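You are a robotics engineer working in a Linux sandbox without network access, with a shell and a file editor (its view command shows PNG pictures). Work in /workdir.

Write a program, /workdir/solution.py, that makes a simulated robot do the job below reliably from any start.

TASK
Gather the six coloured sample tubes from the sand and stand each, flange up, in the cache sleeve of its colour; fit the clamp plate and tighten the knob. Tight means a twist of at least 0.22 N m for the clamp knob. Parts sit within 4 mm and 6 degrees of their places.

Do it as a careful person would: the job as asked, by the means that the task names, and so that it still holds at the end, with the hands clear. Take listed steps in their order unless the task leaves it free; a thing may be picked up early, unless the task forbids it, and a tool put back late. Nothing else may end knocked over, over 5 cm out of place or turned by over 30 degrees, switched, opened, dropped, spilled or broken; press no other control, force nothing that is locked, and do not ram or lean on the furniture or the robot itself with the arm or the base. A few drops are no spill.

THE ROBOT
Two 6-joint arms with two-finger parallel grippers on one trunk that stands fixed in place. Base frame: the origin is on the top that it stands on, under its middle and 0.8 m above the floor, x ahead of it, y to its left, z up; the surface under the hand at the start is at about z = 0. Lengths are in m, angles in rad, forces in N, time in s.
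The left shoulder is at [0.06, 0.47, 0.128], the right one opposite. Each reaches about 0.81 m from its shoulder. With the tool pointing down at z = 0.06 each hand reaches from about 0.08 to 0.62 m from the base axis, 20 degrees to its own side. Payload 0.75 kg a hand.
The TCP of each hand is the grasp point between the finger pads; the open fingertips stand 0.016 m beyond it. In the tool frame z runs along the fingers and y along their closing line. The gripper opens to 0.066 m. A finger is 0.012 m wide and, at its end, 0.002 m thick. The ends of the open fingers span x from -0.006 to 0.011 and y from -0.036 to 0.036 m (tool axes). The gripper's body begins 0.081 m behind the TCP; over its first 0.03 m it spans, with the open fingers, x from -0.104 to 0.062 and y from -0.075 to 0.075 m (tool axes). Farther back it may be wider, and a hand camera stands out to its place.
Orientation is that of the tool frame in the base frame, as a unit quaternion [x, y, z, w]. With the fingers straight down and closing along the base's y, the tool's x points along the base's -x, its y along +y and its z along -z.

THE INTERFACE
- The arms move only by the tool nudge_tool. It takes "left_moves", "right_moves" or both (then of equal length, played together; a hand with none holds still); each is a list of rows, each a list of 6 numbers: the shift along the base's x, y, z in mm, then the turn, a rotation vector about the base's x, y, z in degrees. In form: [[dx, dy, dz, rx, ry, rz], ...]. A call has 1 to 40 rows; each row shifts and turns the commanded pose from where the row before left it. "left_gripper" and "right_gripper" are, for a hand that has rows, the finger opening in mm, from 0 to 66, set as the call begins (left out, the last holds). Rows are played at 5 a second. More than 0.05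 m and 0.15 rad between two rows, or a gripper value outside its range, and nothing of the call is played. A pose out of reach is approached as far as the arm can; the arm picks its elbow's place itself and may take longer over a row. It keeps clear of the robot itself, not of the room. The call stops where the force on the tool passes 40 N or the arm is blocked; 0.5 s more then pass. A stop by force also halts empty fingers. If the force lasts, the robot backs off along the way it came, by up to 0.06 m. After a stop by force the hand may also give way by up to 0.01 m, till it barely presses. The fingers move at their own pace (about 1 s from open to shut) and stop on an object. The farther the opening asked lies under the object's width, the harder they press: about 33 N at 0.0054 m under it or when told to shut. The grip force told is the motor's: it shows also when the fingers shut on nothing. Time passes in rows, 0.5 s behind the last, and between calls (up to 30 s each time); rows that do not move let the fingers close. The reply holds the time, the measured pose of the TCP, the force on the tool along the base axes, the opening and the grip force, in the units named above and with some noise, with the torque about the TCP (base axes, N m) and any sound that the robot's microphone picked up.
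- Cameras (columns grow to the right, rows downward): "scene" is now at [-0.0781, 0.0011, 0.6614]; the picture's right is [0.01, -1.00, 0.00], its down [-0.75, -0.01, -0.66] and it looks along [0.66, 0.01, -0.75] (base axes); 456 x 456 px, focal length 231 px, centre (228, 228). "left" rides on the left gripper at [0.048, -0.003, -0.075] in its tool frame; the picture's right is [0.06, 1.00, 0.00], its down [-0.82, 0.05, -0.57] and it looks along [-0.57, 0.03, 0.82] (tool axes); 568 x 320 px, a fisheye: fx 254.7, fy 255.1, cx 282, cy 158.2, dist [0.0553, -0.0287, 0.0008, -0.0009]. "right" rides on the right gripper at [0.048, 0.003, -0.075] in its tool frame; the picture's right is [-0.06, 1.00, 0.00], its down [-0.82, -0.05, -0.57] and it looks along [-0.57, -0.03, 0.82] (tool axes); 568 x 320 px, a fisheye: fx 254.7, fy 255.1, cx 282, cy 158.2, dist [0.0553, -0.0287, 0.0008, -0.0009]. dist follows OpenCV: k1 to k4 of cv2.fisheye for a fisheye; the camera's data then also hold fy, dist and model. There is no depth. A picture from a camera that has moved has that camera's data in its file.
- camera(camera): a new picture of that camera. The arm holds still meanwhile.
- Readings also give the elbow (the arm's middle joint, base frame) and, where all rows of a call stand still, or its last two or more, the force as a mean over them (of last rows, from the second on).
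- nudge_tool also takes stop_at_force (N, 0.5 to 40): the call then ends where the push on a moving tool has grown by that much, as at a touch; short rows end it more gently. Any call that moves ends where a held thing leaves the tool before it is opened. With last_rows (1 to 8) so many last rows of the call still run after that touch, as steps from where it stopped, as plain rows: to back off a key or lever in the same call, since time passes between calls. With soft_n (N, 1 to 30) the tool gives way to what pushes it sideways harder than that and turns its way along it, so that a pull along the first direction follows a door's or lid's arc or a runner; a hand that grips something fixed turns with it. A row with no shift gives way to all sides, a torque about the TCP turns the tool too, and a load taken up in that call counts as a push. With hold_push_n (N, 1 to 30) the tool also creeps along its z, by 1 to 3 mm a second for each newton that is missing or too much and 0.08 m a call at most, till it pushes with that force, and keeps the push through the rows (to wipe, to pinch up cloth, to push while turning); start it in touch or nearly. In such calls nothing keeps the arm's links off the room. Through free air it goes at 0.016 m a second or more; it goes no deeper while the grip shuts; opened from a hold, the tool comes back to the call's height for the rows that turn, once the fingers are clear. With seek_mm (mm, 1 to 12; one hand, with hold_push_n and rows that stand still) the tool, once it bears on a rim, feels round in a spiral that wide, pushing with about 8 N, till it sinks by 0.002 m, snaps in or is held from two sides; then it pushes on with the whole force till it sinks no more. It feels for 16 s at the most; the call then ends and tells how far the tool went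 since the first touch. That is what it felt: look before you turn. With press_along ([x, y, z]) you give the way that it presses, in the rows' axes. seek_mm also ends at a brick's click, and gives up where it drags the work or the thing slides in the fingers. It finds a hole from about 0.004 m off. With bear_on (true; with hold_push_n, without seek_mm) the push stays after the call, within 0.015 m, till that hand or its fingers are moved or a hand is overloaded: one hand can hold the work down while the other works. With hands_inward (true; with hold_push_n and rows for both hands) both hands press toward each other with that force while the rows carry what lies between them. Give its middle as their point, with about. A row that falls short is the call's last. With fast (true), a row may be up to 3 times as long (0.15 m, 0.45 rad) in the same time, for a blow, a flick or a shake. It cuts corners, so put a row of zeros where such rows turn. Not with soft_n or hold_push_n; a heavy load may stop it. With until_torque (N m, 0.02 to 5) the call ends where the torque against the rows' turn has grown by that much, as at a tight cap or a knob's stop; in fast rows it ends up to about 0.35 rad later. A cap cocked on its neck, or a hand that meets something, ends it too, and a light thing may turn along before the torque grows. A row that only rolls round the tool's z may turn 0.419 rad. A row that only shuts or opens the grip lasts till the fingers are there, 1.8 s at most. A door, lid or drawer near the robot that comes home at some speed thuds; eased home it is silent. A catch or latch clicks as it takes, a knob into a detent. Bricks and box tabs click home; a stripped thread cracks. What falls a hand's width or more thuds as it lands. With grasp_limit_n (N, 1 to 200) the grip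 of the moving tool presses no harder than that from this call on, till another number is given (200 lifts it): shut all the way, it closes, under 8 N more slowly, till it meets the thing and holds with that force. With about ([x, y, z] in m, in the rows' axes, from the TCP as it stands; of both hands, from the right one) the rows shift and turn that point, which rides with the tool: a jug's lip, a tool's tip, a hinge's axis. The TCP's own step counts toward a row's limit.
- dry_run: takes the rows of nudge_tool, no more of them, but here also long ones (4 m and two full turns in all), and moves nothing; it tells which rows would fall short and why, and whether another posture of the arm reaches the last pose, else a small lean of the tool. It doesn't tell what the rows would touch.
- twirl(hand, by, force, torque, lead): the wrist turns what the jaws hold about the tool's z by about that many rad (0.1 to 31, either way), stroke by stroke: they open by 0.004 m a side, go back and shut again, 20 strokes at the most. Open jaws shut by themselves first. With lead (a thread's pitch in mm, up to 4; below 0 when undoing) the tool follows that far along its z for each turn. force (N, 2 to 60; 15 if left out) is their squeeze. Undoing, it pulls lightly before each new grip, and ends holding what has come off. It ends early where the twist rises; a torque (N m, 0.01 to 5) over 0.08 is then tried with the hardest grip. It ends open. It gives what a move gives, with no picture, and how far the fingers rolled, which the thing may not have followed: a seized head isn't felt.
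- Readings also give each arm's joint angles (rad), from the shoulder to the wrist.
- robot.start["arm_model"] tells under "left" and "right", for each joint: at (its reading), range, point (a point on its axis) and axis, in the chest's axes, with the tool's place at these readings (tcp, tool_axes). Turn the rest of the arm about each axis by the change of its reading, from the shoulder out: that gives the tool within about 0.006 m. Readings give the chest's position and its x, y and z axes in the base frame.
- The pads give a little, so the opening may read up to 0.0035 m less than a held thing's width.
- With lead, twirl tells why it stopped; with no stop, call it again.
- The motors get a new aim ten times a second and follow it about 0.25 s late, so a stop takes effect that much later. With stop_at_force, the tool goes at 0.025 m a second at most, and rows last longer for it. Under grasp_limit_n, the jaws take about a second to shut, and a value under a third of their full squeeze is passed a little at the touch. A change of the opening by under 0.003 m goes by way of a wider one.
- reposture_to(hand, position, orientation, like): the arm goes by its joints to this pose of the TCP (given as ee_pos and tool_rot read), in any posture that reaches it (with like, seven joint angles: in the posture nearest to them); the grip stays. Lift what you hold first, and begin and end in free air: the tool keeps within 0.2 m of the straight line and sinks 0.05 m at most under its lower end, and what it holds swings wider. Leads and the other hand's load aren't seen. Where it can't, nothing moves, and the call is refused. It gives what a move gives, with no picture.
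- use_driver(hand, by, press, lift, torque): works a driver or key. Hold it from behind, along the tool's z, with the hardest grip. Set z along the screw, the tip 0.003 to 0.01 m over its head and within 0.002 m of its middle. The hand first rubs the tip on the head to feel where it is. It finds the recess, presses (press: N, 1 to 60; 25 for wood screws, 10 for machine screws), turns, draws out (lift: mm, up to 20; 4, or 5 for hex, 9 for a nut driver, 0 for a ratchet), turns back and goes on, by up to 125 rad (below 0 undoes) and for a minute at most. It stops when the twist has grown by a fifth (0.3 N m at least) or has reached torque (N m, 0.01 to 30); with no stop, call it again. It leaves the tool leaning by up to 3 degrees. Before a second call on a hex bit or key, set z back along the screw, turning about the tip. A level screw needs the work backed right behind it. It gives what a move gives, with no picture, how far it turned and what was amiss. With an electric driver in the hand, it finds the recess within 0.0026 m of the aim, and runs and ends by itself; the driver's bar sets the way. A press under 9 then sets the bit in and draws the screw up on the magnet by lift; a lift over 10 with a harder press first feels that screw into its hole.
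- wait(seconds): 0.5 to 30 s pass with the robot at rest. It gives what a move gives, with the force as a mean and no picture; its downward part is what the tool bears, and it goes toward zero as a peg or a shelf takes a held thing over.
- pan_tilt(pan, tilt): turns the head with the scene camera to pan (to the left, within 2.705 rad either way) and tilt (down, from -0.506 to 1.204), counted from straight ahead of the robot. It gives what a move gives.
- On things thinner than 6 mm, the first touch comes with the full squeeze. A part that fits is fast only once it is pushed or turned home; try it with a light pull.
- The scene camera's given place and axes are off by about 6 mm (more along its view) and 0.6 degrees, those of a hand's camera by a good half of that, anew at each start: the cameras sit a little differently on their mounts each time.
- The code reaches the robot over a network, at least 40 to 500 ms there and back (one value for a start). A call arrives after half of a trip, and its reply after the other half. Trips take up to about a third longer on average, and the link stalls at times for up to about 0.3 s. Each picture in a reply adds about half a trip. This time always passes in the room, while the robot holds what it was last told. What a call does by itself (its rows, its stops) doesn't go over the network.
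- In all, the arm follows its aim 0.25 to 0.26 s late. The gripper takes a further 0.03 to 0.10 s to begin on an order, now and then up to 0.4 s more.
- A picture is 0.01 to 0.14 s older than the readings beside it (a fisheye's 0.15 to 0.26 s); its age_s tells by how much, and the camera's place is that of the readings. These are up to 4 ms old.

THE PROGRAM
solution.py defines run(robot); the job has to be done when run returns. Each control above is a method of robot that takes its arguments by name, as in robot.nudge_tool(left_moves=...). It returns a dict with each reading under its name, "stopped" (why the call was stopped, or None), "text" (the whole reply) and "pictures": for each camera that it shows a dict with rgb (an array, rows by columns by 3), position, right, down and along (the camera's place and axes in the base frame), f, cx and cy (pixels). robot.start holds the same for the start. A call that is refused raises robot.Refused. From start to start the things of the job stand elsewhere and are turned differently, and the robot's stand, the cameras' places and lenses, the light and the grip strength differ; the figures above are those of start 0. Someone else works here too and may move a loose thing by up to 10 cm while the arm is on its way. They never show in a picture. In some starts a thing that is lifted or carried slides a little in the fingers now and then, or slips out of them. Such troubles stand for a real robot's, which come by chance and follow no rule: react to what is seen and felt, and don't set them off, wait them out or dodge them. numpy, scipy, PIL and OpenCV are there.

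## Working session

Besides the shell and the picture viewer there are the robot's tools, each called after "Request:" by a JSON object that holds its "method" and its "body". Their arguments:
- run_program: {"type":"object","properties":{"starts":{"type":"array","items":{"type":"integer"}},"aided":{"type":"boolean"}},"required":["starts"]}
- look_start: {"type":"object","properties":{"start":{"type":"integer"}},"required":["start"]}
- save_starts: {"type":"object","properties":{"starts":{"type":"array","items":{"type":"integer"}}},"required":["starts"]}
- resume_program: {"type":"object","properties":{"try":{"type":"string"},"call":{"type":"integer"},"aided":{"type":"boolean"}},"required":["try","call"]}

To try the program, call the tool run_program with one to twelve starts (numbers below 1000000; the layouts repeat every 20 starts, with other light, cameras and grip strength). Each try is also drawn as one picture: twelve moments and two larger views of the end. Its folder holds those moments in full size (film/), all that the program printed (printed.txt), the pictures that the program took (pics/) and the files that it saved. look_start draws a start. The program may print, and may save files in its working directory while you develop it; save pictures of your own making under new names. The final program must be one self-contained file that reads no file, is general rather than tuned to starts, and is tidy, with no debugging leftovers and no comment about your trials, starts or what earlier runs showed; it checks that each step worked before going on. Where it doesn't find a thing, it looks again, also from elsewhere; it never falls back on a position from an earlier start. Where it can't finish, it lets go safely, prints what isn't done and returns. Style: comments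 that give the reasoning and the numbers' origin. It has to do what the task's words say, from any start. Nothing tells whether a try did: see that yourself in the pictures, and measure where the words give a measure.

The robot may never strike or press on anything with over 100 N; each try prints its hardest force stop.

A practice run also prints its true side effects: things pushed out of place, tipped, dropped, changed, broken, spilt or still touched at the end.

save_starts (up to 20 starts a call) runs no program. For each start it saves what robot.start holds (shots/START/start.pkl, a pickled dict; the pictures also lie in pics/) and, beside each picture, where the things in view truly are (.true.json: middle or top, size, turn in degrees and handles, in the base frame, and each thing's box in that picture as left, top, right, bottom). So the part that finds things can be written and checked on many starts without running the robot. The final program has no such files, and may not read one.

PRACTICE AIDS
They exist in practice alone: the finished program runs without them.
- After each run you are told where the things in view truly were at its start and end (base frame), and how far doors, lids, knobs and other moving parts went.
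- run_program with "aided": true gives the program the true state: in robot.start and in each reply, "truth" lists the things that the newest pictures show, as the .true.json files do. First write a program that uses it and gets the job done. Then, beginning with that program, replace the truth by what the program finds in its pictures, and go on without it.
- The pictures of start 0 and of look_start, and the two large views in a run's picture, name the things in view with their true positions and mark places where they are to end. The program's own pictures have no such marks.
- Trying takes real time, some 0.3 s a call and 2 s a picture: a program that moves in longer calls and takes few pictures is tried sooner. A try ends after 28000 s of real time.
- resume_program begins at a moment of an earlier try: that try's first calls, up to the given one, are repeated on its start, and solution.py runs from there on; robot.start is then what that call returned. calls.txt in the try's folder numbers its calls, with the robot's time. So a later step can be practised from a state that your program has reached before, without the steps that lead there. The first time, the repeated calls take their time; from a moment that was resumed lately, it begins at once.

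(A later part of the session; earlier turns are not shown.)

```bash
cd /workdir && cat src/a_geometry.py src/b_things.py src/d_arm.py
```

```text
import collections
import contextlib
import functools
import itertools
import math

import cv2
import numpy as np
from scipy.optimize import least_squares
from scipy.spatial import ConvexHull
from scipy.spatial.transform import Rotation

MM = 0.001
DEG = math.pi / 180
UP = np.array([0.0, 0.0, 1.0])
YAWS = np.arange(-180, 180, 10) * DEG


class Trouble(Exception):
    """A step did not work; the caller may look again and retry."""


# ---------------------------------------------------------------- poses (4 x 4 matrices)

def unit(v):
    return np.asarray(v, float) / (np.linalg.norm(v) + 1e-12)


def turn(v):
    """Rotation matrix of a rotation vector."""
    x, y, z = v
    a = math.sqrt(x * x + y * y + z * z) + 1e-12
    k = np.array([[0, -z, y], [z, 0, -x], [-y, x, 0]]) / a
    return np.eye(3) + math.sin(a) * k + (1 - math.cos(a)) * k @ k


def rotvec(rot):
    return Rotation.from_matrix(rot).as_rotvec()


def pose(rot=np.eye(3), at=(0, 0, 0)):
    T = np.eye(4)
    T[:3, :3], T[:3, 3] = rot, at
    return T


def inverse(T):
    return pose(T[:3, :3].T, -T[:3, 3] @ T[:3, :3])


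def apply(T, points):
    return np.asarray(points) @ T[:3, :3].T + T[:3, 3]


def shift(x=0.0, y=0.0, z=0.0):
    return pose(at=(x, y, z))


def spin(angle):
    return pose(turn((0, 0, angle)))


def small(d):
    """The pose made of a shift d[:3] and a rotation vector d[3:6]."""
    return pose(turn(d[3:6]), d[:3])


def frame(z, x, at=(0, 0, 0)):
    """The pose with this z axis and its x axis as near to x as can be."""
    z = unit(z)
    x = unit(x - z * np.dot(x, z))
    return pose(np.c_[x, np.cross(z, x), z], at)


def heading(azimuth, pitch=0.0):
    """Unit vector along an azimuth, dipping under the horizon by pitch."""
    return np.array([math.cos(azimuth) * math.cos(pitch), math.sin(azimuth) * math.cos(pitch), -math.sin(pitch)])


def aimed(azimuth, pitch, at=(0, 0, 0)):
    """Tool pose along heading(azimuth, pitch), jaws closing level, hand camera underneath."""
    return frame(heading(azimuth, pitch), heading(azimuth, pitch + 90 * DEG), at)


def between(A, B, part):
    return pose(turn(part * rotvec(B[:3, :3] @ A[:3, :3].T)) @ A[:3, :3], A[:3, 3] + part * (B[:3, 3] - A[:3, 3]))


def lean(T):
    """Angle between a pose's z axis and the vertical."""
    return math.acos(np.clip(T[2, 2], -1, 1))


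def ramp(x, zero, one):
    return np.clip((x - zero) / (one - zero), 0, 1)


# ---------------------------------------------------------------- the arms

# Links and ranges of robot.start["arm_model"], turned back to zero angles. The ranges are cut by
# 0.1 to 0.2 rad for the joints' zero errors, and the wrist keeps 0.3 rad from its straight,
# singular posture, through which nudge_tool does not follow.
SIDE = {"left": 1, "right": -1}
UPPER_ARM, FOREARM, HAND = np.array([0.0595, 0.0, 0.3]), 0.3, 0.1998
LOW = np.array([0.0, -1.7, 0.50, -2.8, 0.30, -2.75])
HIGH = np.array([1.9, 1.12, 2.9, 2.8, 2.10, 2.75])


def shoulder(hand):
    return np.array([0.06, 0.47 * SIDE[hand], 0.128])


def forward(hand, q):
    """Tool pose, elbow and wrist centre at the joint angles q."""
    s = SIDE[hand]
    base = turn((0, 0, -s * q[0]))
    elbow = shoulder(hand) + base @ turn((0, q[1], 0)) @ UPPER_ARM
    rot = base @ turn((0, q[1] + q[2], 0))
    wrist = elbow + FOREARM * rot[:, 2]
    rot = rot @ turn((0, 0, -s * q[3])) @ turn((0, q[4], 0)) @ turn((0, 0, -s * q[5]))
    return pose(rot, wrist + HAND * rot[:, 2]), elbow, wrist


def tool_at(hand, q):
    return forward(hand, q)[0]


def solve(hand, T, slack=0.0):
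    """Joint angles for a tool pose (elbow up, wrist bent down), or None if out of range."""
    s = SIDE[hand]
    w = T[:3, 3] - HAND * T[:3, 2] - shoulder(hand)
    upper, kink = np.linalg.norm(UPPER_ARM), math.atan2(UPPER_ARM[0], UPPER_ARM[2])
    c = (w @ w - upper ** 2 - FOREARM ** 2) / (2 * upper * FOREARM)
    if abs(c) > 1:
        return None
    bend, azimuth = math.acos(c), math.atan2(w[1], w[0])
    q2 = (math.atan2(math.hypot(w[0], w[1]), w[2]) - kink
          - math.atan2(FOREARM * math.sin(bend), upper + FOREARM * c))
    m = (turn((0, 0, azimuth)) @ turn((0, q2 + bend + kink, 0))).T @ T[:3, :3]
    q = np.array([-s * azimuth, q2, bend + kink, -s * math.atan2(m[1, 2], m[0, 2]),
                  math.acos(np.clip(m[2, 2], -1, 1)), -s * math.atan2(m[2, 1], -m[2, 0])])
    return q if np.all((q >= LOW - slack) & (q <= HIGH + slack)) else None


def leeway(q):
    """How far the nearest joint is from the end of its working range."""
    return min((q - LOW).min(), (HIGH - q).min())


class Hull:
    """Convex piece of the gripper, from boxes (x0, x1, y0, y1, z) in mm that it is stretched over."""

    def __init__(self, *sections):
        self.corners = MM * np.array([(x, y, s[4]) for s in sections for x in s[:2] for y in s[2:4]], float)
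        self.planes = np.unique(ConvexHull(self.corners).equations.round(6), axis=0)

    def distance(self, points):
        return (points @ self.planes[:, :3].T + self.planes[:, 3]).max(1)

    def cuts(self, origin, points):
        """Which of the lines from origin to the points pass through the piece."""
        start = self.planes[:, :3] @ origin + self.planes[:, 3]
        rate = (points - origin) @ self.planes[:, :3].T + 1e-12
        t = -start / rate
        return np.where(rate < 0, t, 0).max(1, initial=0) < np.where(rate > 0, t, 1).min(1, initial=1)


# The gripper in tool axes: the task's figures, completed from side views by the other hand's camera.
FINGERS = {s: Hull((-6, 11, 0, 3 * s, 16), (-27, 33, 0, 28 * s, -47), (-21, 21, 0, 30 * s, -73)) for s in (1, -1)}
HOUSING = [Hull((-23, 23, -76, 76, -73), (-23, 23, -76, 76, -101)),
           Hull((20, 64, -10, 10, -73), (20, 64, -10, 10, -97)),
           Hull((-115, -35, -28, 28, -96), (-115, -35, -28, 28, -140)),
           Hull((-38, 38, -38, 38, -101), (-38, 38, -38, 38, -225))]


def gripper(T, opening):
    """The gripper's pieces with their poses."""
    return [(FINGERS[s], T @ shift(y=s * opening / 2)) for s in (1, -1)] + [(h, T) for h in HOUSING]


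def beads(a, b, radius):
    """Balls (x, y, z, radius) that fill a rod from a to b."""
    n = 2 + int(np.linalg.norm(np.subtract(b, a)) / (0.9 * radius))
    return np.c_[np.linspace(a, b, n), np.full(n, radius)]


def moved(T, balls):
    return np.c_[apply(T, balls[:, :3]), balls[:, 3]]


def distance(points, balls):
    """How far each point is from the nearest ball."""
    square = (points ** 2).sum(-1)[..., None] + (balls[:, :3] ** 2).sum(1) - 2 * points @ balls[:, :3].T
    return (np.sqrt(np.maximum(square, 0)) - balls[:, 3]).min(-1, initial=1.0)


def gap(balls, others):
    return (distance(balls[:, :3], others) - balls[:, 3]).min(initial=1.0)


def arm_balls(hand, q, opening):
    """A whole arm as an obstacle for the other one."""
    T, elbow, wrist = forward(hand, q)
    y = opening / 2
    rods = [((0, s * y, 0.01), (0, s * (y + 0.014), -0.04), 0.018) for s in (1, -1)]
    rods += [((0, -y - 0.014, -0.055), (0, y + 0.014, -0.055), 0.033), ((0, -0.06, -0.087), (0, 0.06, -0.087), 0.03),
             ((0.05, 0, -0.085), (-0.09, 0, -0.12), 0.034), ((0, 0, -0.1), (0, 0, -0.2), 0.05)]
    return np.vstack([moved(T, np.vstack([beads(*r) for r in rods])),
                      beads(wrist, elbow, 0.045), beads(elbow, shoulder(hand), 0.05)])


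# ---------------------------------------------------------------- the things, as stacks of cones

COLOURS = ["green", "blue", "purple", "red", "orange", "yellow"]  # the sleeves' order round the post
PAINTS = COLOURS + ["gold", "grey", "dark", "dim"]


class Shape:
    """Cut cones along z: (x, y, z0, z1, r0, r1) in mm, paint, and the weight of their edges in a fit."""

    def __init__(self, parts):
        self.size = MM * np.array([p[:6] for p in parts], float)
        self.paint = np.array([PAINTS.index(p[6]) for p in parts])
        self.weight = np.array([p[7] for p in parts], float)
        self.middle = self.size[:, 3].max() / 2 * UP

    def points(self, part, along, angle):
        x, y, z0, z1, r0, r1 = self.size[part].T
        r = r0 + along * (r1 - r0)
        return np.c_[x + r * np.cos(angle), y + r * np.sin(angle), z0 + along * (z1 - z0)]

    def skin(self):
        """Points spread over the parts of the main paint, and their normals, as long as the area each stands for."""
        points, normals = [], []
        for x, y, z0, z1, r, _ in self.size[self.paint == self.paint.min()]:
            flat = z1 - z0 < r / 4
            n = 8 if flat else 1 + int((z1 - z0) / 0.012)
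            for part, angle in itertools.product((np.arange(n) + 0.5) / n, np.arange(10) * 36 * DEG):
                out = heading(angle + 7 * part)
                if flat:
                    points += [(x, y, z) + r * math.sqrt(part) * out for z in (z0, z1)]
                    normals += [way * math.pi * r * r / (10 * n) for way in (-UP, UP)]
                else:
                    points.append((x, y, z0 + part * (z1 - z0)) + r * out)
                    normals.append(out * 2 * math.pi * r * (z1 - z0) / (10 * n))
        return np.array(points), np.array(normals)

    def cast(self, eye, rays):
        """Distance to the first part that each ray meets (9 m for none), and that part."""
        x, y, z0, z1, r0, r1 = self.size.T
        slope = (r1 - r0) / (z1 - z0)
        ox, oy, r = eye[0] - x, eye[1] - y, r0 + slope * (eye[2] - z0)
        dx, dy, dz = rays[:, :1], rays[:, 1:2], rays[:, 2:] + 1e-12
        a, b = dx * dx + dy * dy - (slope * dz) ** 2 + 1e-12, dx * ox + dy * oy - r * slope * dz
        root = b * b - a * (ox * ox + oy * oy - r * r)
        t = (-b - np.sqrt(np.maximum(root, 0))) / a
        z = eye[2] + t * dz
        t = np.where((root > 0) & (t > 0) & (z >= z0) & (z <= z1), t, 9.0)
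        for level, radius in ((z0, r0), (z1, r1)):
            u = (level - eye[2]) / dz
            t = np.where((u > 0) & (u < t) & ((ox + u * dx) ** 2 + (oy + u * dy) ** 2 <= radius ** 2), u, t)
        return t.min(1), t.argmin(1)

    def outline(self, eye, density):
        """Samples (part, along, angle, is a flank) on rims and flanks, density of them per radian of view."""
        rows = [np.zeros((0, 4))]
        for k in np.flatnonzero(self.weight):
            x, y, z0, z1, r0, r1 = self.size[k]
            view = eye - (x, y, (z0 + z1) / 2)
            per_m, aside = density / np.linalg.norm(view), math.hypot(view[0], view[1]) + 1e-9
            for end, r in ((0, r0), (1, r1))[int(z1 - z0 < 0.3 * MM):]:
                n = int(np.clip(2 * math.pi * r * per_m, 10, 160))
                rows.append(np.c_[np.full(n, k), np.full(n, end), np.arange(n) * 2 * math.pi / n, np.zeros(n)])
            c = (r0 + (r1 - r0) * (eye[2] - z0) / (z1 - z0)) / aside
            n = int((z1 - z0) * per_m * aside / np.linalg.norm(view))
            for s in (1, -1) if abs(c) < 1 and n else ():
                angle = math.atan2(view[1], view[0]) + s * math.acos(c)
                rows.append(np.c_[np.full(n, k), (np.arange(n) + 0.5) / n, np.full(n, angle), np.ones(n)])
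        part, along, angle, flank = np.vstack(rows).T
        return part.astype(int), along, angle, flank


# Sizes were measured by fitting these shapes to hand camera pictures, with the plate's 150 mm as the scale.
# The cache's origin is on the sand under the post, its x axis points to the green sleeve.
RING, FLOOR, MOUTH, SHOULDER, STUD_TOP = 60 * MM, 30 * MM, 147.8 * MM, 221 * MM, 267 * MM
SLEEVES = {c: RING * heading(i * 60 * DEG) for i, c in enumerate(COLOURS)}
CACHE = Shape([part for c, (x, y, _) in ((c, at / MM) for c, at in SLEEVES.items())
               for part in ((x, y, 128.4, 147.8, 17.2, 17.2, c, 1), (x, y, 34.9, 128.4, 14.4, 14.4, "grey", 0.5),
                            (x, y, 30, 34.9, 18.8, 18.8, c, 0.5))]
              + [(0, 0, 30, 221, 6, 6, "grey", 0.5), (0, 0, 221, 267, 3.6, 3.6, "grey", 0.5),
                 (0, 167.5, 30, 44, 22, 22, "dark", 0)])
# A tube's origin is its tip, and z points to the flange.
TUBE_LENGTH = 195 * MM
TUBES = {c: Shape([(0, 0, 0, 4, 8, 11, "grey", 0.5), (0, 0, 4, 18, 11, 11, "grey", 0.7),
                   (0, 0, 18, 24, 9.5, 9.5, "dark", 0.7), (0, 0, 24, 116, 10, 10, c, 1),
                   (0, 0, 116, 130, 9.5, 9.5, "dark", 0.7), (0, 0, 130, 143, 13.5, 13.5, c, 1),
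                   (0, 0, 143, 148, 9.5, 9.5, "dark", 0), (0, 0, 148, 151, 13, 13, "grey", 0),
                   (0, 0, 151, 168, 13.5, 13.5, c, 1), (0, 0, 168, 183, 13, 13, "grey", 0.5),
                   (0, 0, 183, 195, 13, 20.5, "grey", 0.3)]) for c in COLOURS}
# The origins of plate and knob are the middles of their undersides.
PLATE_HEIGHT, KNOB_HEIGHT = 20 * MM, 24 * MM
PLATE = Shape([(0, 0, 0, 4, 75, 75, "gold", 1), (0, 0, 4, 20, 16, 16, "gold", 1),
               (0, 0, 20, 20.1, 4.5, 4.5, "dim", 1)])
KNOB = Shape([(0, 0, 0, 8, 12, 12, "dark", 1), (0, 0, 8, 24, 20, 20, "dark", 1), (0, 0, 24, 24.1, 4, 4, "dim", 1)])
# The knob's outline measures it best, but is much the same whichever way it lies. Its faces and hole tell the way.
KNOB_FACES = Shape([(0, 0, -0.1, 0, 4, 4, "dim", 3), (0, 0, 0, 8, 12, 12, "dark", 1), (0, 0, 7.9, 8, 20, 20, "dim", 1),
                    (0, 0, 8, 24, 20, 20, "dark", 1), (0, 0, 24, 24.1, 20, 20, "dim", 1),
                    (0, 0, 24.1, 24.2, 4, 4, "dark", 3)])
SHAPES = {**TUBES, "plate": PLATE, "knob": KNOB}
# Where each thing belongs, and where plate and knob are stowed on the cache's foot, the plate on a peg.
PLACES = {**{c: at + FLOOR * UP for c, at in SLEEVES.items()},
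          "plate": (FLOOR + TUBE_LENGTH) * UP, "knob": (FLOOR + TUBE_LENGTH + PLATE_HEIGHT) * UP}
THREAD = 7 * MM  # the knob slips onto the stud down to this far over its place, and is screwed from there
PEG = np.array([0, 0.1675, 0.037])
STOWED = {"plate": shift(*PEG + 7 * MM * UP), "knob": shift(-0.082, 0.087, FLOOR)}


def lying(x, y, yaw):
    """A tube with its middle at x, y: it rests on its 11 mm tip and 20.5 mm flange, so it rises by 3 degrees."""
    return frame(heading(yaw, -3 * DEG), -UP, (x, y, 16 * MM)) @ shift(z=-TUBE_LENGTH / 2)


def resting(name, x, y):
    """The poses in which a thing may rest on the sand with its middle over x, y."""
    if name in COLOURS:
        return [lying(x, y, yaw) for yaw in YAWS[::3]]
    if name == "plate":
        return [shift(x, y)]
    on_side = [frame(heading(yaw), -UP, (x, y, 20 * MM)) @ shift(*-KNOB.middle) for yaw in YAWS[::3]]
    return [shift(x, y), frame(-UP, heading(0), (x, y, KNOB_HEIGHT))] + on_side


def landmarks(name, T):
    """Points of a thing that a camera should see."""
    if name in COLOURS:
        return apply(T, np.outer(np.linspace(0, TUBE_LENGTH, 9), UP))
    radius, top = (0.07, 4 * MM) if name == "plate" else (0.02, KNOB_HEIGHT)
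    return apply(T, [radius * heading(a) + top * UP for a in np.arange(8) * 45 * DEG])


def apart(name, A, B):
    """How far apart two poses of a thing are, its turn about its own axis left out."""
    ends = [(0, 0, 0), (TUBE_LENGTH if name in COLOURS else 0.04) * UP]
    return np.linalg.norm(apply(A, ends) - apply(B, ends), axis=1).max()


def disc_balls(x, y, z, radius, ball):
    rings = np.arange(radius - ball, -ball / 2, -1.6 * ball)
    return np.array([(x + r * math.cos(a), y + r * math.sin(a), z, ball) for r in rings
                     for a in np.linspace(0, 2 * math.pi, 1 + int(5 * abs(r) / ball), endpoint=False)])


# The same things as balls, for keeping clear of them. The cache's foot spans three circles.
FOOT = [(0, 0, 0.085), (0, 0.1675, 0.030), (-0.082, 0.087, 0.022)]
FOOT_BALLS = np.vstack([disc_balls(*(a + k * np.subtract(b, a))[:2], 0.015, a[2] + k * (b[2] - a[2]), 0.015)
                        for a, b, k in ((FOOT[0], FOOT[1], 0), (FOOT[0], FOOT[1], 0.6), (FOOT[0], FOOT[1], 1),
                                        (FOOT[2], FOOT[0], 0), (FOOT[2], FOOT[0], 0.3), (FOOT[2], FOOT[1], 0.4))])
SLEEVE_BALLS = {c: np.vstack([beads(at + FLOOR * UP, at + (MOUTH - 0.015) * UP, 0.017),
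                              disc_balls(at[0], at[1], MOUTH - 0.005, 0.018, 0.005)]) for c, at in SLEEVES.items()}
PEG_BALLS = np.vstack([disc_balls(*PEG, 0.022, 0.007), (*PEG + 0.013 * UP, 0.004)])
POST_BALLS = beads(FLOOR * UP, (STUD_TOP - 0.005) * UP, 0.0065)
BASE_BALLS = np.vstack([FOOT_BALLS, PEG_BALLS, *SLEEVE_BALLS.values()])
CACHE_BALLS = np.vstack([BASE_BALLS, POST_BALLS])
TUBE_BALLS = np.vstack([beads(0.011 * UP, 0.125 * UP, 0.011), beads(0.135 * UP, 0.18 * UP, 0.014),
                        disc_balls(0, 0, 0.190, 0.021, 0.005)])
BALLS = {**{c: TUBE_BALLS for c in COLOURS},
         "plate": np.vstack([disc_balls(0, 0, 0.002, 0.076, 0.005), disc_balls(0, 0, 0.012, 0.016, 0.008)]),
         "knob": np.vstack([disc_balls(0, 0, z, 0.021, 0.007) for z in (0.007, 0.017)])}


def lowest(name, T):
    """Height of a thing's lowest point."""
    _, _, z0, z1, r0, r1 = SHAPES[name].size.T
    return T[2, 3] + (np.r_[z0, z1] * T[2, 2] - np.r_[r0, r1] * math.sin(lean(T))).min()


# ---------------------------------------------------------------- moving an arm

OPEN = 66 * MM
# Half the width of each joint's dead band: the aim has to lead by this much before friction lets go.
PLAY = np.array([4, 9, 5.5, 4, 3, 5]) * 1e-3
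# About how far hand and load move for each radian of a joint.
LEVER = np.array([0.55, 0.55, 0.45, 0.25, 0.3, 0.15])
# Points of the tool frame by which an error of the hand's pose is judged.
SPAN = 0.04 * np.array([[1, 0, 0], [-0.5, 0.87, 0], [-0.5, -0.87, 0]])


class Link:
    """The robot's calls, keeping the newest readings."""

    def __init__(self, robot):
        self.robot, self.reply = robot, robot.start

    def call(self, name, **arguments):
        try:
            reply = getattr(self.robot, name)(**arguments)
        except self.robot.Refused as refusal:
            raise Trouble(f"{name} was refused: {refusal}") from None
        if "left_joint angles" in reply:
            self.reply = reply
        return reply


def rows_between(A, B):
    """Rows of nudge_tool from one pose to the next, split to keep under its 0.05 m and 0.15 rad."""
    move, rot = B[:3, 3] - A[:3, 3], rotvec(B[:3, :3] @ A[:3, :3].T)
    n = 1 + int(max(np.linalg.norm(move) / 0.048, np.linalg.norm(rot) / 0.145))
    return [(np.r_[move / MM, rot / DEG] / n).tolist()] * n


def line(hand, A, B):
    """Joint angles along the straight line between two tool poses, or None if it leaves the arm's range."""
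    n = 2 + int(max(np.linalg.norm(B[:3, 3] - A[:3, 3]) / 0.015, np.linalg.norm(rotvec(B[:3, :3] @ A[:3, :3].T)) / 0.06))
    path = [solve(hand, between(A, B, part), 0.07) for part in np.linspace(0, 1, n)]
    return None if any(q is None for q in path) else path


class Arm:
    """One arm. Its angles and poses are true ones: the readings plus the calibrated zero errors."""

    def __init__(self, link, hand):
        self.link, self.hand = link, hand
        self.zero = np.zeros(6)
        picture = link.reply["pictures"][hand]
        self.lens = Lens(picture)
        self.mount = self.told_mount = inverse(self.tool) @ told_pose(picture)
        self.aim = None  # the pose that the robot is commanded to, while that is known
        self.sag = np.zeros(6)  # where the joints rest, less their aims, with friction left out
        self.load = self.grip = None  # name of what it holds, and that thing's pose in the tool frame

    def reading(self, name):
        return np.asarray(self.link.reply[f"{self.hand}_{name}"], float)

    @property
    def q(self):
        return np.delete(self.reading("joint angles"), 2) + self.zero  # the third reading belongs to no joint

    @property
    def tool(self):
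        return tool_at(self.hand, self.q)

    @property
    def width(self):
        return float(self.reading("grip_width"))

    def sync(self):
        """In free air: learn the commanded pose again, which a stop or a search leaves unknown."""
        if self.aim is None:
            q = self.q - self.zero - self.sag
            T = tool_at(self.hand, q)
            with contextlib.suppress(Trouble):  # if refused, the next move starts from the readings
                self.link.call("reposture_to", hand=self.hand, position=T[:3, 3].tolist(),
                               orientation=Rotation.from_matrix(T[:3, :3]).as_quat().tolist(),
                               like=np.insert(q, 2, 0).tolist())
                self.aim = T

    def nudge(self, rows, opening=None):
        """Play rows; returns why they were stopped, or None."""
        options = {} if opening is None else {self.hand + "_gripper": float(opening / MM)}
        for first in range(0, len(rows), 40):
            reply = self.link.call("nudge_tool", **{self.hand + "_moves": rows[first:first + 40]}, **options)
            if reply["stopped"]:
                self.aim = None
                return reply["stopped"]
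        return None

    def jaws(self, opening):
        self.nudge([[0] * 6], opening)

    def follow(self, path, pace=1.0, free=True, press=0.0, opening=None):
        """Go through the joint angles of path, at 0.17 m/s times pace; returns why it was stopped, or None.

        Each joint's aim leads by its dead band. It ends in the band's middle, where the joint does not creep.
        Where the hand moved freely, the error that is left corrects the sag for the next move.
        The aim lies lower by press, which the soft joints turn into about 0.6 N for each mm.
        """
        if any(q is None for q in path):
            raise Trouble(f"the {self.hand} arm does not reach there")
        corners = [self.q, *path]
        dense = np.vstack([np.linspace(a, b, 1 + int(np.abs(b - a).max() / 0.03), endpoint=False)
                           for a, b in zip(corners, corners[1:])] + [path[-1]])
        poses = [tool_at(self.hand, q) for q in dense]
        steps = [max(np.linalg.norm(B[:3, 3] - A[:3, 3]) / 0.034, np.linalg.norm(rotvec(B[:3, :3] @ A[:3, :3].T)) / 0.12,
                     np.abs(b - a).max() / 0.2) for A, B, a, b in zip(poses, poses[1:], dense, dense[1:])]
        length = np.r_[0, np.cumsum(steps)] / pace
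        # The speed builds up and dies down over three rows, since the joints overshoot a sudden stop.
        n = int(length[-1] + min(3.99, 2 + 4 * length[-1]))
        time = np.r_[0, np.cumsum(np.minimum(np.minimum(np.arange(n) + 0.5, n - 0.5 - np.arange(n)), 3))]
        goals = np.array([np.interp(time / time[-1] * length[-1], length, joint) for joint in dense.T]).T
        rate = np.diff(goals, axis=0) / np.diff(time)[:, None] * time[-1]
        way = np.clip(rate / 0.0015, -1, 1)
        aims = goals[1:] + way * PLAY
        aims = [shift(z=-press) @ tool_at(self.hand, q - self.zero - self.sag)
                for q in (*aims, aims[-1], aims[-1], goals[-1])]
        known = self.aim is not None
        start = self.aim if known else tool_at(self.hand, self.q - self.zero)  # a stop sets the aim to the reading
        self.aim = aims[-1] if known else None
        stopped = self.nudge([row for A, B in zip([start] + aims, aims) for row in rows_between(A, B)], opening)
        if free and known and not stopped:
            error = np.clip(-self.correction(poses[-1], SPAN), -0.02, 0.02)
            self.sag = np.clip(self.sag + 0.7 * np.abs(way[-1]) * error, -0.06, 0.06)
        return stopped

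    def glide(self, T, pace=0.5, **options):
        """Go straight to a tool pose."""
        return self.follow(line(self.hand, self.tool, T) or [None], pace, **options)

    def miss(self, T, points=SPAN):
        """How far the worst of these points of the tool frame is from where the pose T has it."""
        return np.linalg.norm(apply(self.tool, points) - apply(T, points), axis=1).max()

    def correction(self, T, points):
        """Small joint steps that bring the points to their places; steps that hardly move them are left out."""
        now = apply(self.tool, points).ravel()
        J = np.array([apply(tool_at(self.hand, self.q + d), points).ravel() - now for d in 1e-6 * np.eye(6)]).T / 1e-6
        return np.linalg.solve(J.T @ J + 0.03 ** 2 * np.eye(6), J.T @ (apply(T, points).ravel() - now))

    def settle(self, T, within, points=SPAN, tries=5):
        """In free air: correct until these points of the tool frame are within so much of their places."""
        for _ in range(tries):
            if self.miss(T, points) < within or self.follow([self.q + self.correction(T, points)], 0.5):
                break
        return self.miss(T, points)
```

```bash
cd /workdir && cat src/e_cell.py src/k_job.py
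```

```text
# ---------------------------------------------------------------- what stands where, and the ways round it

MARGIN = 22 * MM  # kept clear on the way: friction and cut corners take the hand up to 10 mm off its path


class Cell:
    """The two arms with what is known of the things round them."""

    def __init__(self, robot):
        self.link = Link(robot)
        self.arms = [Arm(self.link, hand) for hand in SIDE]
        self.cache = None
        self.things = {}  # poses of the things that no hand holds
        self.lost = {}  # where the things that are lost were last
        self.done = set()  # the things that are in their places
        self.random = np.random.default_rng(0)

    def other(self, arm):
        return self.arms[1 - self.arms.index(arm)]

    def move_cache(self, T):
        """Take T as the cache's pose; what rests on it goes along."""
        change, self.cache = T @ inverse(self.cache), T
        for name, thing in self.things.items():
            if lowest(name, thing) > FLOOR - 5 * MM:
                self.things[name] = change @ thing

    def bodies(self, without=None):
        """Shapes and poses of all that is known, the cache first."""
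        held = {arm.load: arm.tool @ arm.grip for arm in self.arms if arm.load}
        return [(CACHE, self.cache)] + [(SHAPES[n], T) for n, T in {**self.things, **held}.items() if n != without]

    def level(self, points):
        """The height of what lies under each point: the plate in its place, the cache's foot or the sand."""
        at, deck = apply(inverse(self.cache), points), PLACES["plate"][2] + 4 * MM
        over_plate = ("plate" in self.done) & (at[..., 2] > deck) & (np.hypot(at[..., 0], at[..., 1]) < 0.08)
        over_foot = (at[..., 2] > FLOOR) & (distance(at * (1, 1, 0) + 0.015 * UP, FOOT_BALLS) < 0.01)
        return np.select([over_plate, over_foot], [deck, FLOOR], 0.0)

    def obstacles(self, without=()):
        """Balls of the cache and of the things that no hand holds."""
        if self.cache is None:
            return np.zeros((0, 4))
        balls = [moved(self.cache, CACHE_BALLS)] + [moved(T, BALLS[n]) for n, T in self.things.items() if n not in without]
        # What was lost near the cache may lie on it or lean against it.
        if any(np.linalg.norm(T[:2, 3] - self.cache[:2, 3]) < 0.15 for T in self.lost.values()):
            balls.append(moved(self.cache, beads(0.06 * UP, 0.16 * UP, 0.13)))
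        return np.vstack(balls)

    @staticmethod
    def balls_of(arm, q=None):
        q = arm.q if q is None else q
        load = [moved(tool_at(arm.hand, q) @ arm.grip, BALLS[arm.load])] if arm.load else []
        return np.vstack([arm_balls(arm.hand, q, arm.width)] + load)

    def room(self, hand, q, opening, balls, load=None, sand=1.0):
        """Least gap between an arm, with the balls of its load, and the obstacles, the bounds and the sand.

        The height over the sand counts sand times.
        """
        T, elbow, wrist = forward(hand, q)
        near = balls[np.linalg.norm(balls[:, :3] - apply(T, -0.09 * UP), axis=1) - balls[:, 3] < 0.22]
        gaps, points = [gap(beads(wrist, elbow, 0.04), balls)], []
        for hull, place in gripper(T, opening):
            gaps.append((hull.distance(apply(inverse(place), near[:, :3])) - near[:, 3]).min(initial=0.08))
            points.append(np.c_[apply(place, hull.corners), np.zeros(len(hull.corners))])
        if load is not None:
            points.append(moved(T, load))
            gaps.append(gap(points[-1], balls))
        x, y, z, r = np.vstack(points).T
        # The head's mast and the arms' pedestals stand behind the hands. The open sand ends 0.44 m to either side
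        # of the cache; higher up, the gear that stands there leaves 0.06 m more.
        aside = np.abs(y - (0 if self.cache is None else self.cache[1, 3]))
        bounds = [np.hypot(x, y) - 0.09, np.hypot(x - 0.06, np.abs(y) - 0.47) - 0.11, np.clip(z + 0.32, 0.44, 0.5) - aside]
        return min(*gaps, sand * (z - r).min(), (np.array(bounds) - r).min())

    def route(self, arm, goal, balls, opening):
        """Corners of a clear way in joint space (two random trees grown toward each other), or None."""
        load = moved(arm.grip, BALLS[arm.load]) if arm.load else None
        ends = np.array([arm.q, goal])
        # Twice the margin over the sand passes over pebbles and over a tube that is not known of.
        room_at = functools.partial(self.room, arm.hand, opening=opening, balls=balls, load=load, sand=0.5)
        spare = np.array([room_at(q) for q in ends])

        def length(a, b):
            return np.linalg.norm((b - a) * LEVER, axis=-1)

        def reach(a, b):
            """The last clear point from a toward b. Close to tight ends, less than the margin has to do."""
            part, last = 0.0, a
            while True:
                q = a + min(part, 1) * (b - a)
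                need = min(MARGIN, (spare - 3 * MM + 0.12 * length(ends, q)).min())
                room = room_at(q)
                if room < need:
                    return last
                if part >= 1:
                    return b
                part, last = part + max(8 * MM, 0.7 * (room - need)) / (length(a, b) + 1e-9), q

        def grow(tree, target):
            near = min(tree, key=lambda branch: length(branch[-1], target))
            tree.append(near + [reach(near[-1], target)])
            return tree[-1][-1]

        def search():
            trees, target = ([[ends[0]]], [[goal]]), goal
            for round_ in range(300):
                one, two = trees[::1 if round_ % 2 == 0 else -1]
                tip = grow(one, target)
                if grow(two, tip) is tip:
                    return trees[0][-1] + trees[1][-1][-2::-1]
                scatter = self.random.normal(size=6) * (0.03 + 0.002 * round_) / LEVER
                target = np.clip(ends[0] + self.random.random() * (goal - ends[0]) + scatter, LOW, HIGH)
            return None

        def shortened(path):
            """The way with corners cut between random points of it."""
            for _ in range(30):
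                path = path[:1] + [q for p, q in zip(path, path[1:]) if length(p, q) > 1e-6]
                if len(path) > 2:
                    i, j = sorted(self.random.choice(len(path) - 1, 2, replace=False))
                    parts = self.random.choice([0, 1, *self.random.random(2)], 2)
                    a, b = (path[k] + part * (path[k + 1] - path[k]) for k, part in zip((i, j), parts))
                    if reach(a, b) is b:
                        path = path[:i + 1] + [a, b] + path[j + 1:]

        # The shortest of several ways keeps a load low and near the cache.
        paths = [shortened(path) for path in itertools.islice(iter(search, None), 5 if arm.load else 2)]
        return [*min(paths, key=lambda p: length(p[:-1], p[1:]).sum())[1:-1], goal] if paths else None

    def travel(self, arm, goal, opening=None, later=()):
        """Take an arm through free air to the angles goal. The other arm makes way, also for the angles later."""
        if goal is None:
            raise Trouble(f"the {arm.hand} arm does not reach there")
        other, width = self.other(arm), max(arm.width, opening or 0)
        arm.sync()
        if not other.load and any(gap(self.balls_of(arm, q), self.balls_of(other)) < 0.03 for q in (goal, *later)):
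            self.park(other)
        for last in (False, True):
            # The robot keeps its arms apart by a margin of its own, which must not cut a move short.
            path = self.route(arm, goal, np.vstack([self.obstacles(), self.balls_of(other) + (0, 0, 0, 0.01)]), width)
            if path is not None:
                break
            if last or other.load:
                raise Trouble(f"no clear way for the {arm.hand} arm")
            self.park(other)
        stopped = arm.follow(path, 0.8 if arm.load else 1.0, opening=opening)
        if stopped or np.abs((arm.q - goal) * LEVER).max() > 0.03:
            arm.aim = None
            raise Trouble(f"the {arm.hand} arm did not get there: {stopped}")

    def park(self, arm):
        """Rest the hand high on its own side, out of the other's way and of the head camera's view."""
        side = SIDE[arm.hand]
        goal = solve(arm.hand, aimed(-side * 40 * DEG, 90 * DEG, (0.25, side * 0.33, 0.3)))
        if np.abs(arm.q - goal).max() > 0.1:
            arm.sync()
            path = self.route(arm, goal, np.vstack([self.obstacles(), self.balls_of(self.other(arm))]), arm.width)
            if path is None or arm.follow(path):
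                raise Trouble(f"the {arm.hand} arm cannot get clear")


# ---------------------------------------------------------------- the whole job

# The order to look for things in: a colour that may be mistaken comes after those that it is mistaken for.
SEARCH = ["plate", "yellow", "red", "green", "blue", "purple", "orange", "knob"]
PATIENCE = 20  # steps that may go wrong before the job is given up


class Job(Clamp):
    def survey(self):
        """Calibrate the arms, find all things and plan; after a trouble it goes on where it stopped."""
        if len(self.sightings) < 12:
            self.sightings = []
            self.calibrate()
        overview = self.overview()
        for name in SEARCH:
            if name not in self.things:
                self.locate(name, overview)
        self.beds = [self.things[colour] for colour in COLOURS]
        self.list_ways()

    def count_loads(self):
        """A thing that has left the fingers is lost under where they were."""
        for arm in self.arms:
            if arm.load and not self.holds(arm, arm.load):
                name, middle = arm.load, apply(arm.tool @ arm.grip, SHAPES[arm.load].middle)
                below = shift(z=self.level(middle)) @ resting(name, *middle[:2])[0]
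                self.lose(name, self.seat(name) if self.in_line(arm)[0] < 0.02 else below)
                arm.load = None

    def put_down(self, arm):
        self.lift_clear(arm)
        self.watch(arm, arm)
        self.lay(arm, self.lay_spot(arm.load, [(1, arm, inverse(arm.grip))])[0])

    def take_stock(self):
        """Get the hands empty and know again where everything is."""
        self.count_loads()
        for arm in self.arms:
            if arm.load:
                self.lift_clear(arm)
        if self.follow_cache() > 10 * MM:
            self.list_ways()
        for arm in self.arms:
            if arm.load:
                self.put_down(arm)

    def step(self):
        """Do the next thing that is to be done."""
        missing = [name for name in SEARCH if name not in self.things]
        if missing:
            self.locate(missing[0])
        elif not self.done >= set(COLOURS):
            arm = self.fetch(self.next_tube())
            if arm:
                self.stand(arm)
        elif "plate" not in self.done or "knob" not in self.done:
            if "plate" not in self.done:
                self.take_stock()  # the plate hides the stud, so the cache's place has to be known beforehand
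            arm = self.fetch("knob" if "plate" in self.done else "plate")
            if arm:
                self.fit(arm)
        else:
            self.tighten()

    def work(self):
        troubles, unsure = 0, False
        for _ in range(100):
            if self.twist or troubles > PATIENCE:
                break
            try:
                if not self.ways:
                    self.survey()
                elif unsure:
                    self.take_stock()
                else:
                    self.step()
                unsure = False
            except (Trouble, ValueError, cv2.error) as trouble:  # the latter: a picture that gives a fit nothing to work on
                print(f"Looking again: {trouble}.")
                troubles, unsure = troubles + 1, True

    def let_go(self, arm):
        """Lay the load down, or at least let it down onto what is under it before the jaws open."""
        try:
            self.put_down(arm)
        except Trouble:
            if arm.load:
                T, balls = arm.tool @ arm.grip, self.obstacles()
                while lowest(arm.load, T) > 4 * MM and gap(moved(T, BALLS[arm.load]), balls) > 4 * MM:
                    T = shift(z=-3 * MM) @ T
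                arm.glide(T @ inverse(arm.grip), 0.3, free=False)
                self.release(arm, T)

    def finish(self):
        """Leave the hands empty and clear, and say how the job stands."""
        self.count_loads()
        for arm in sorted(self.arms, key=lambda arm: not arm.load):
            try:
                if arm.load:
                    self.let_go(arm)
                self.park(arm)
            except Trouble as trouble:
                print(f"At the end, {trouble}.")
        left = [f"the {name}{' tube' * (name in COLOURS)} is not in its place" for name in SHAPES if name not in self.done]
        if not self.twist:
            print("Not done:", "; ".join(left + ["the knob is not tight"]) + ".")
        else:
            print(f"Done: the tubes stand in their sleeves, the plate is on, the knob took about {self.twist:.2f} N m.")


def run(robot):
    job = Job(robot)
    try:
        job.work()
    finally:
        job.finish()
```

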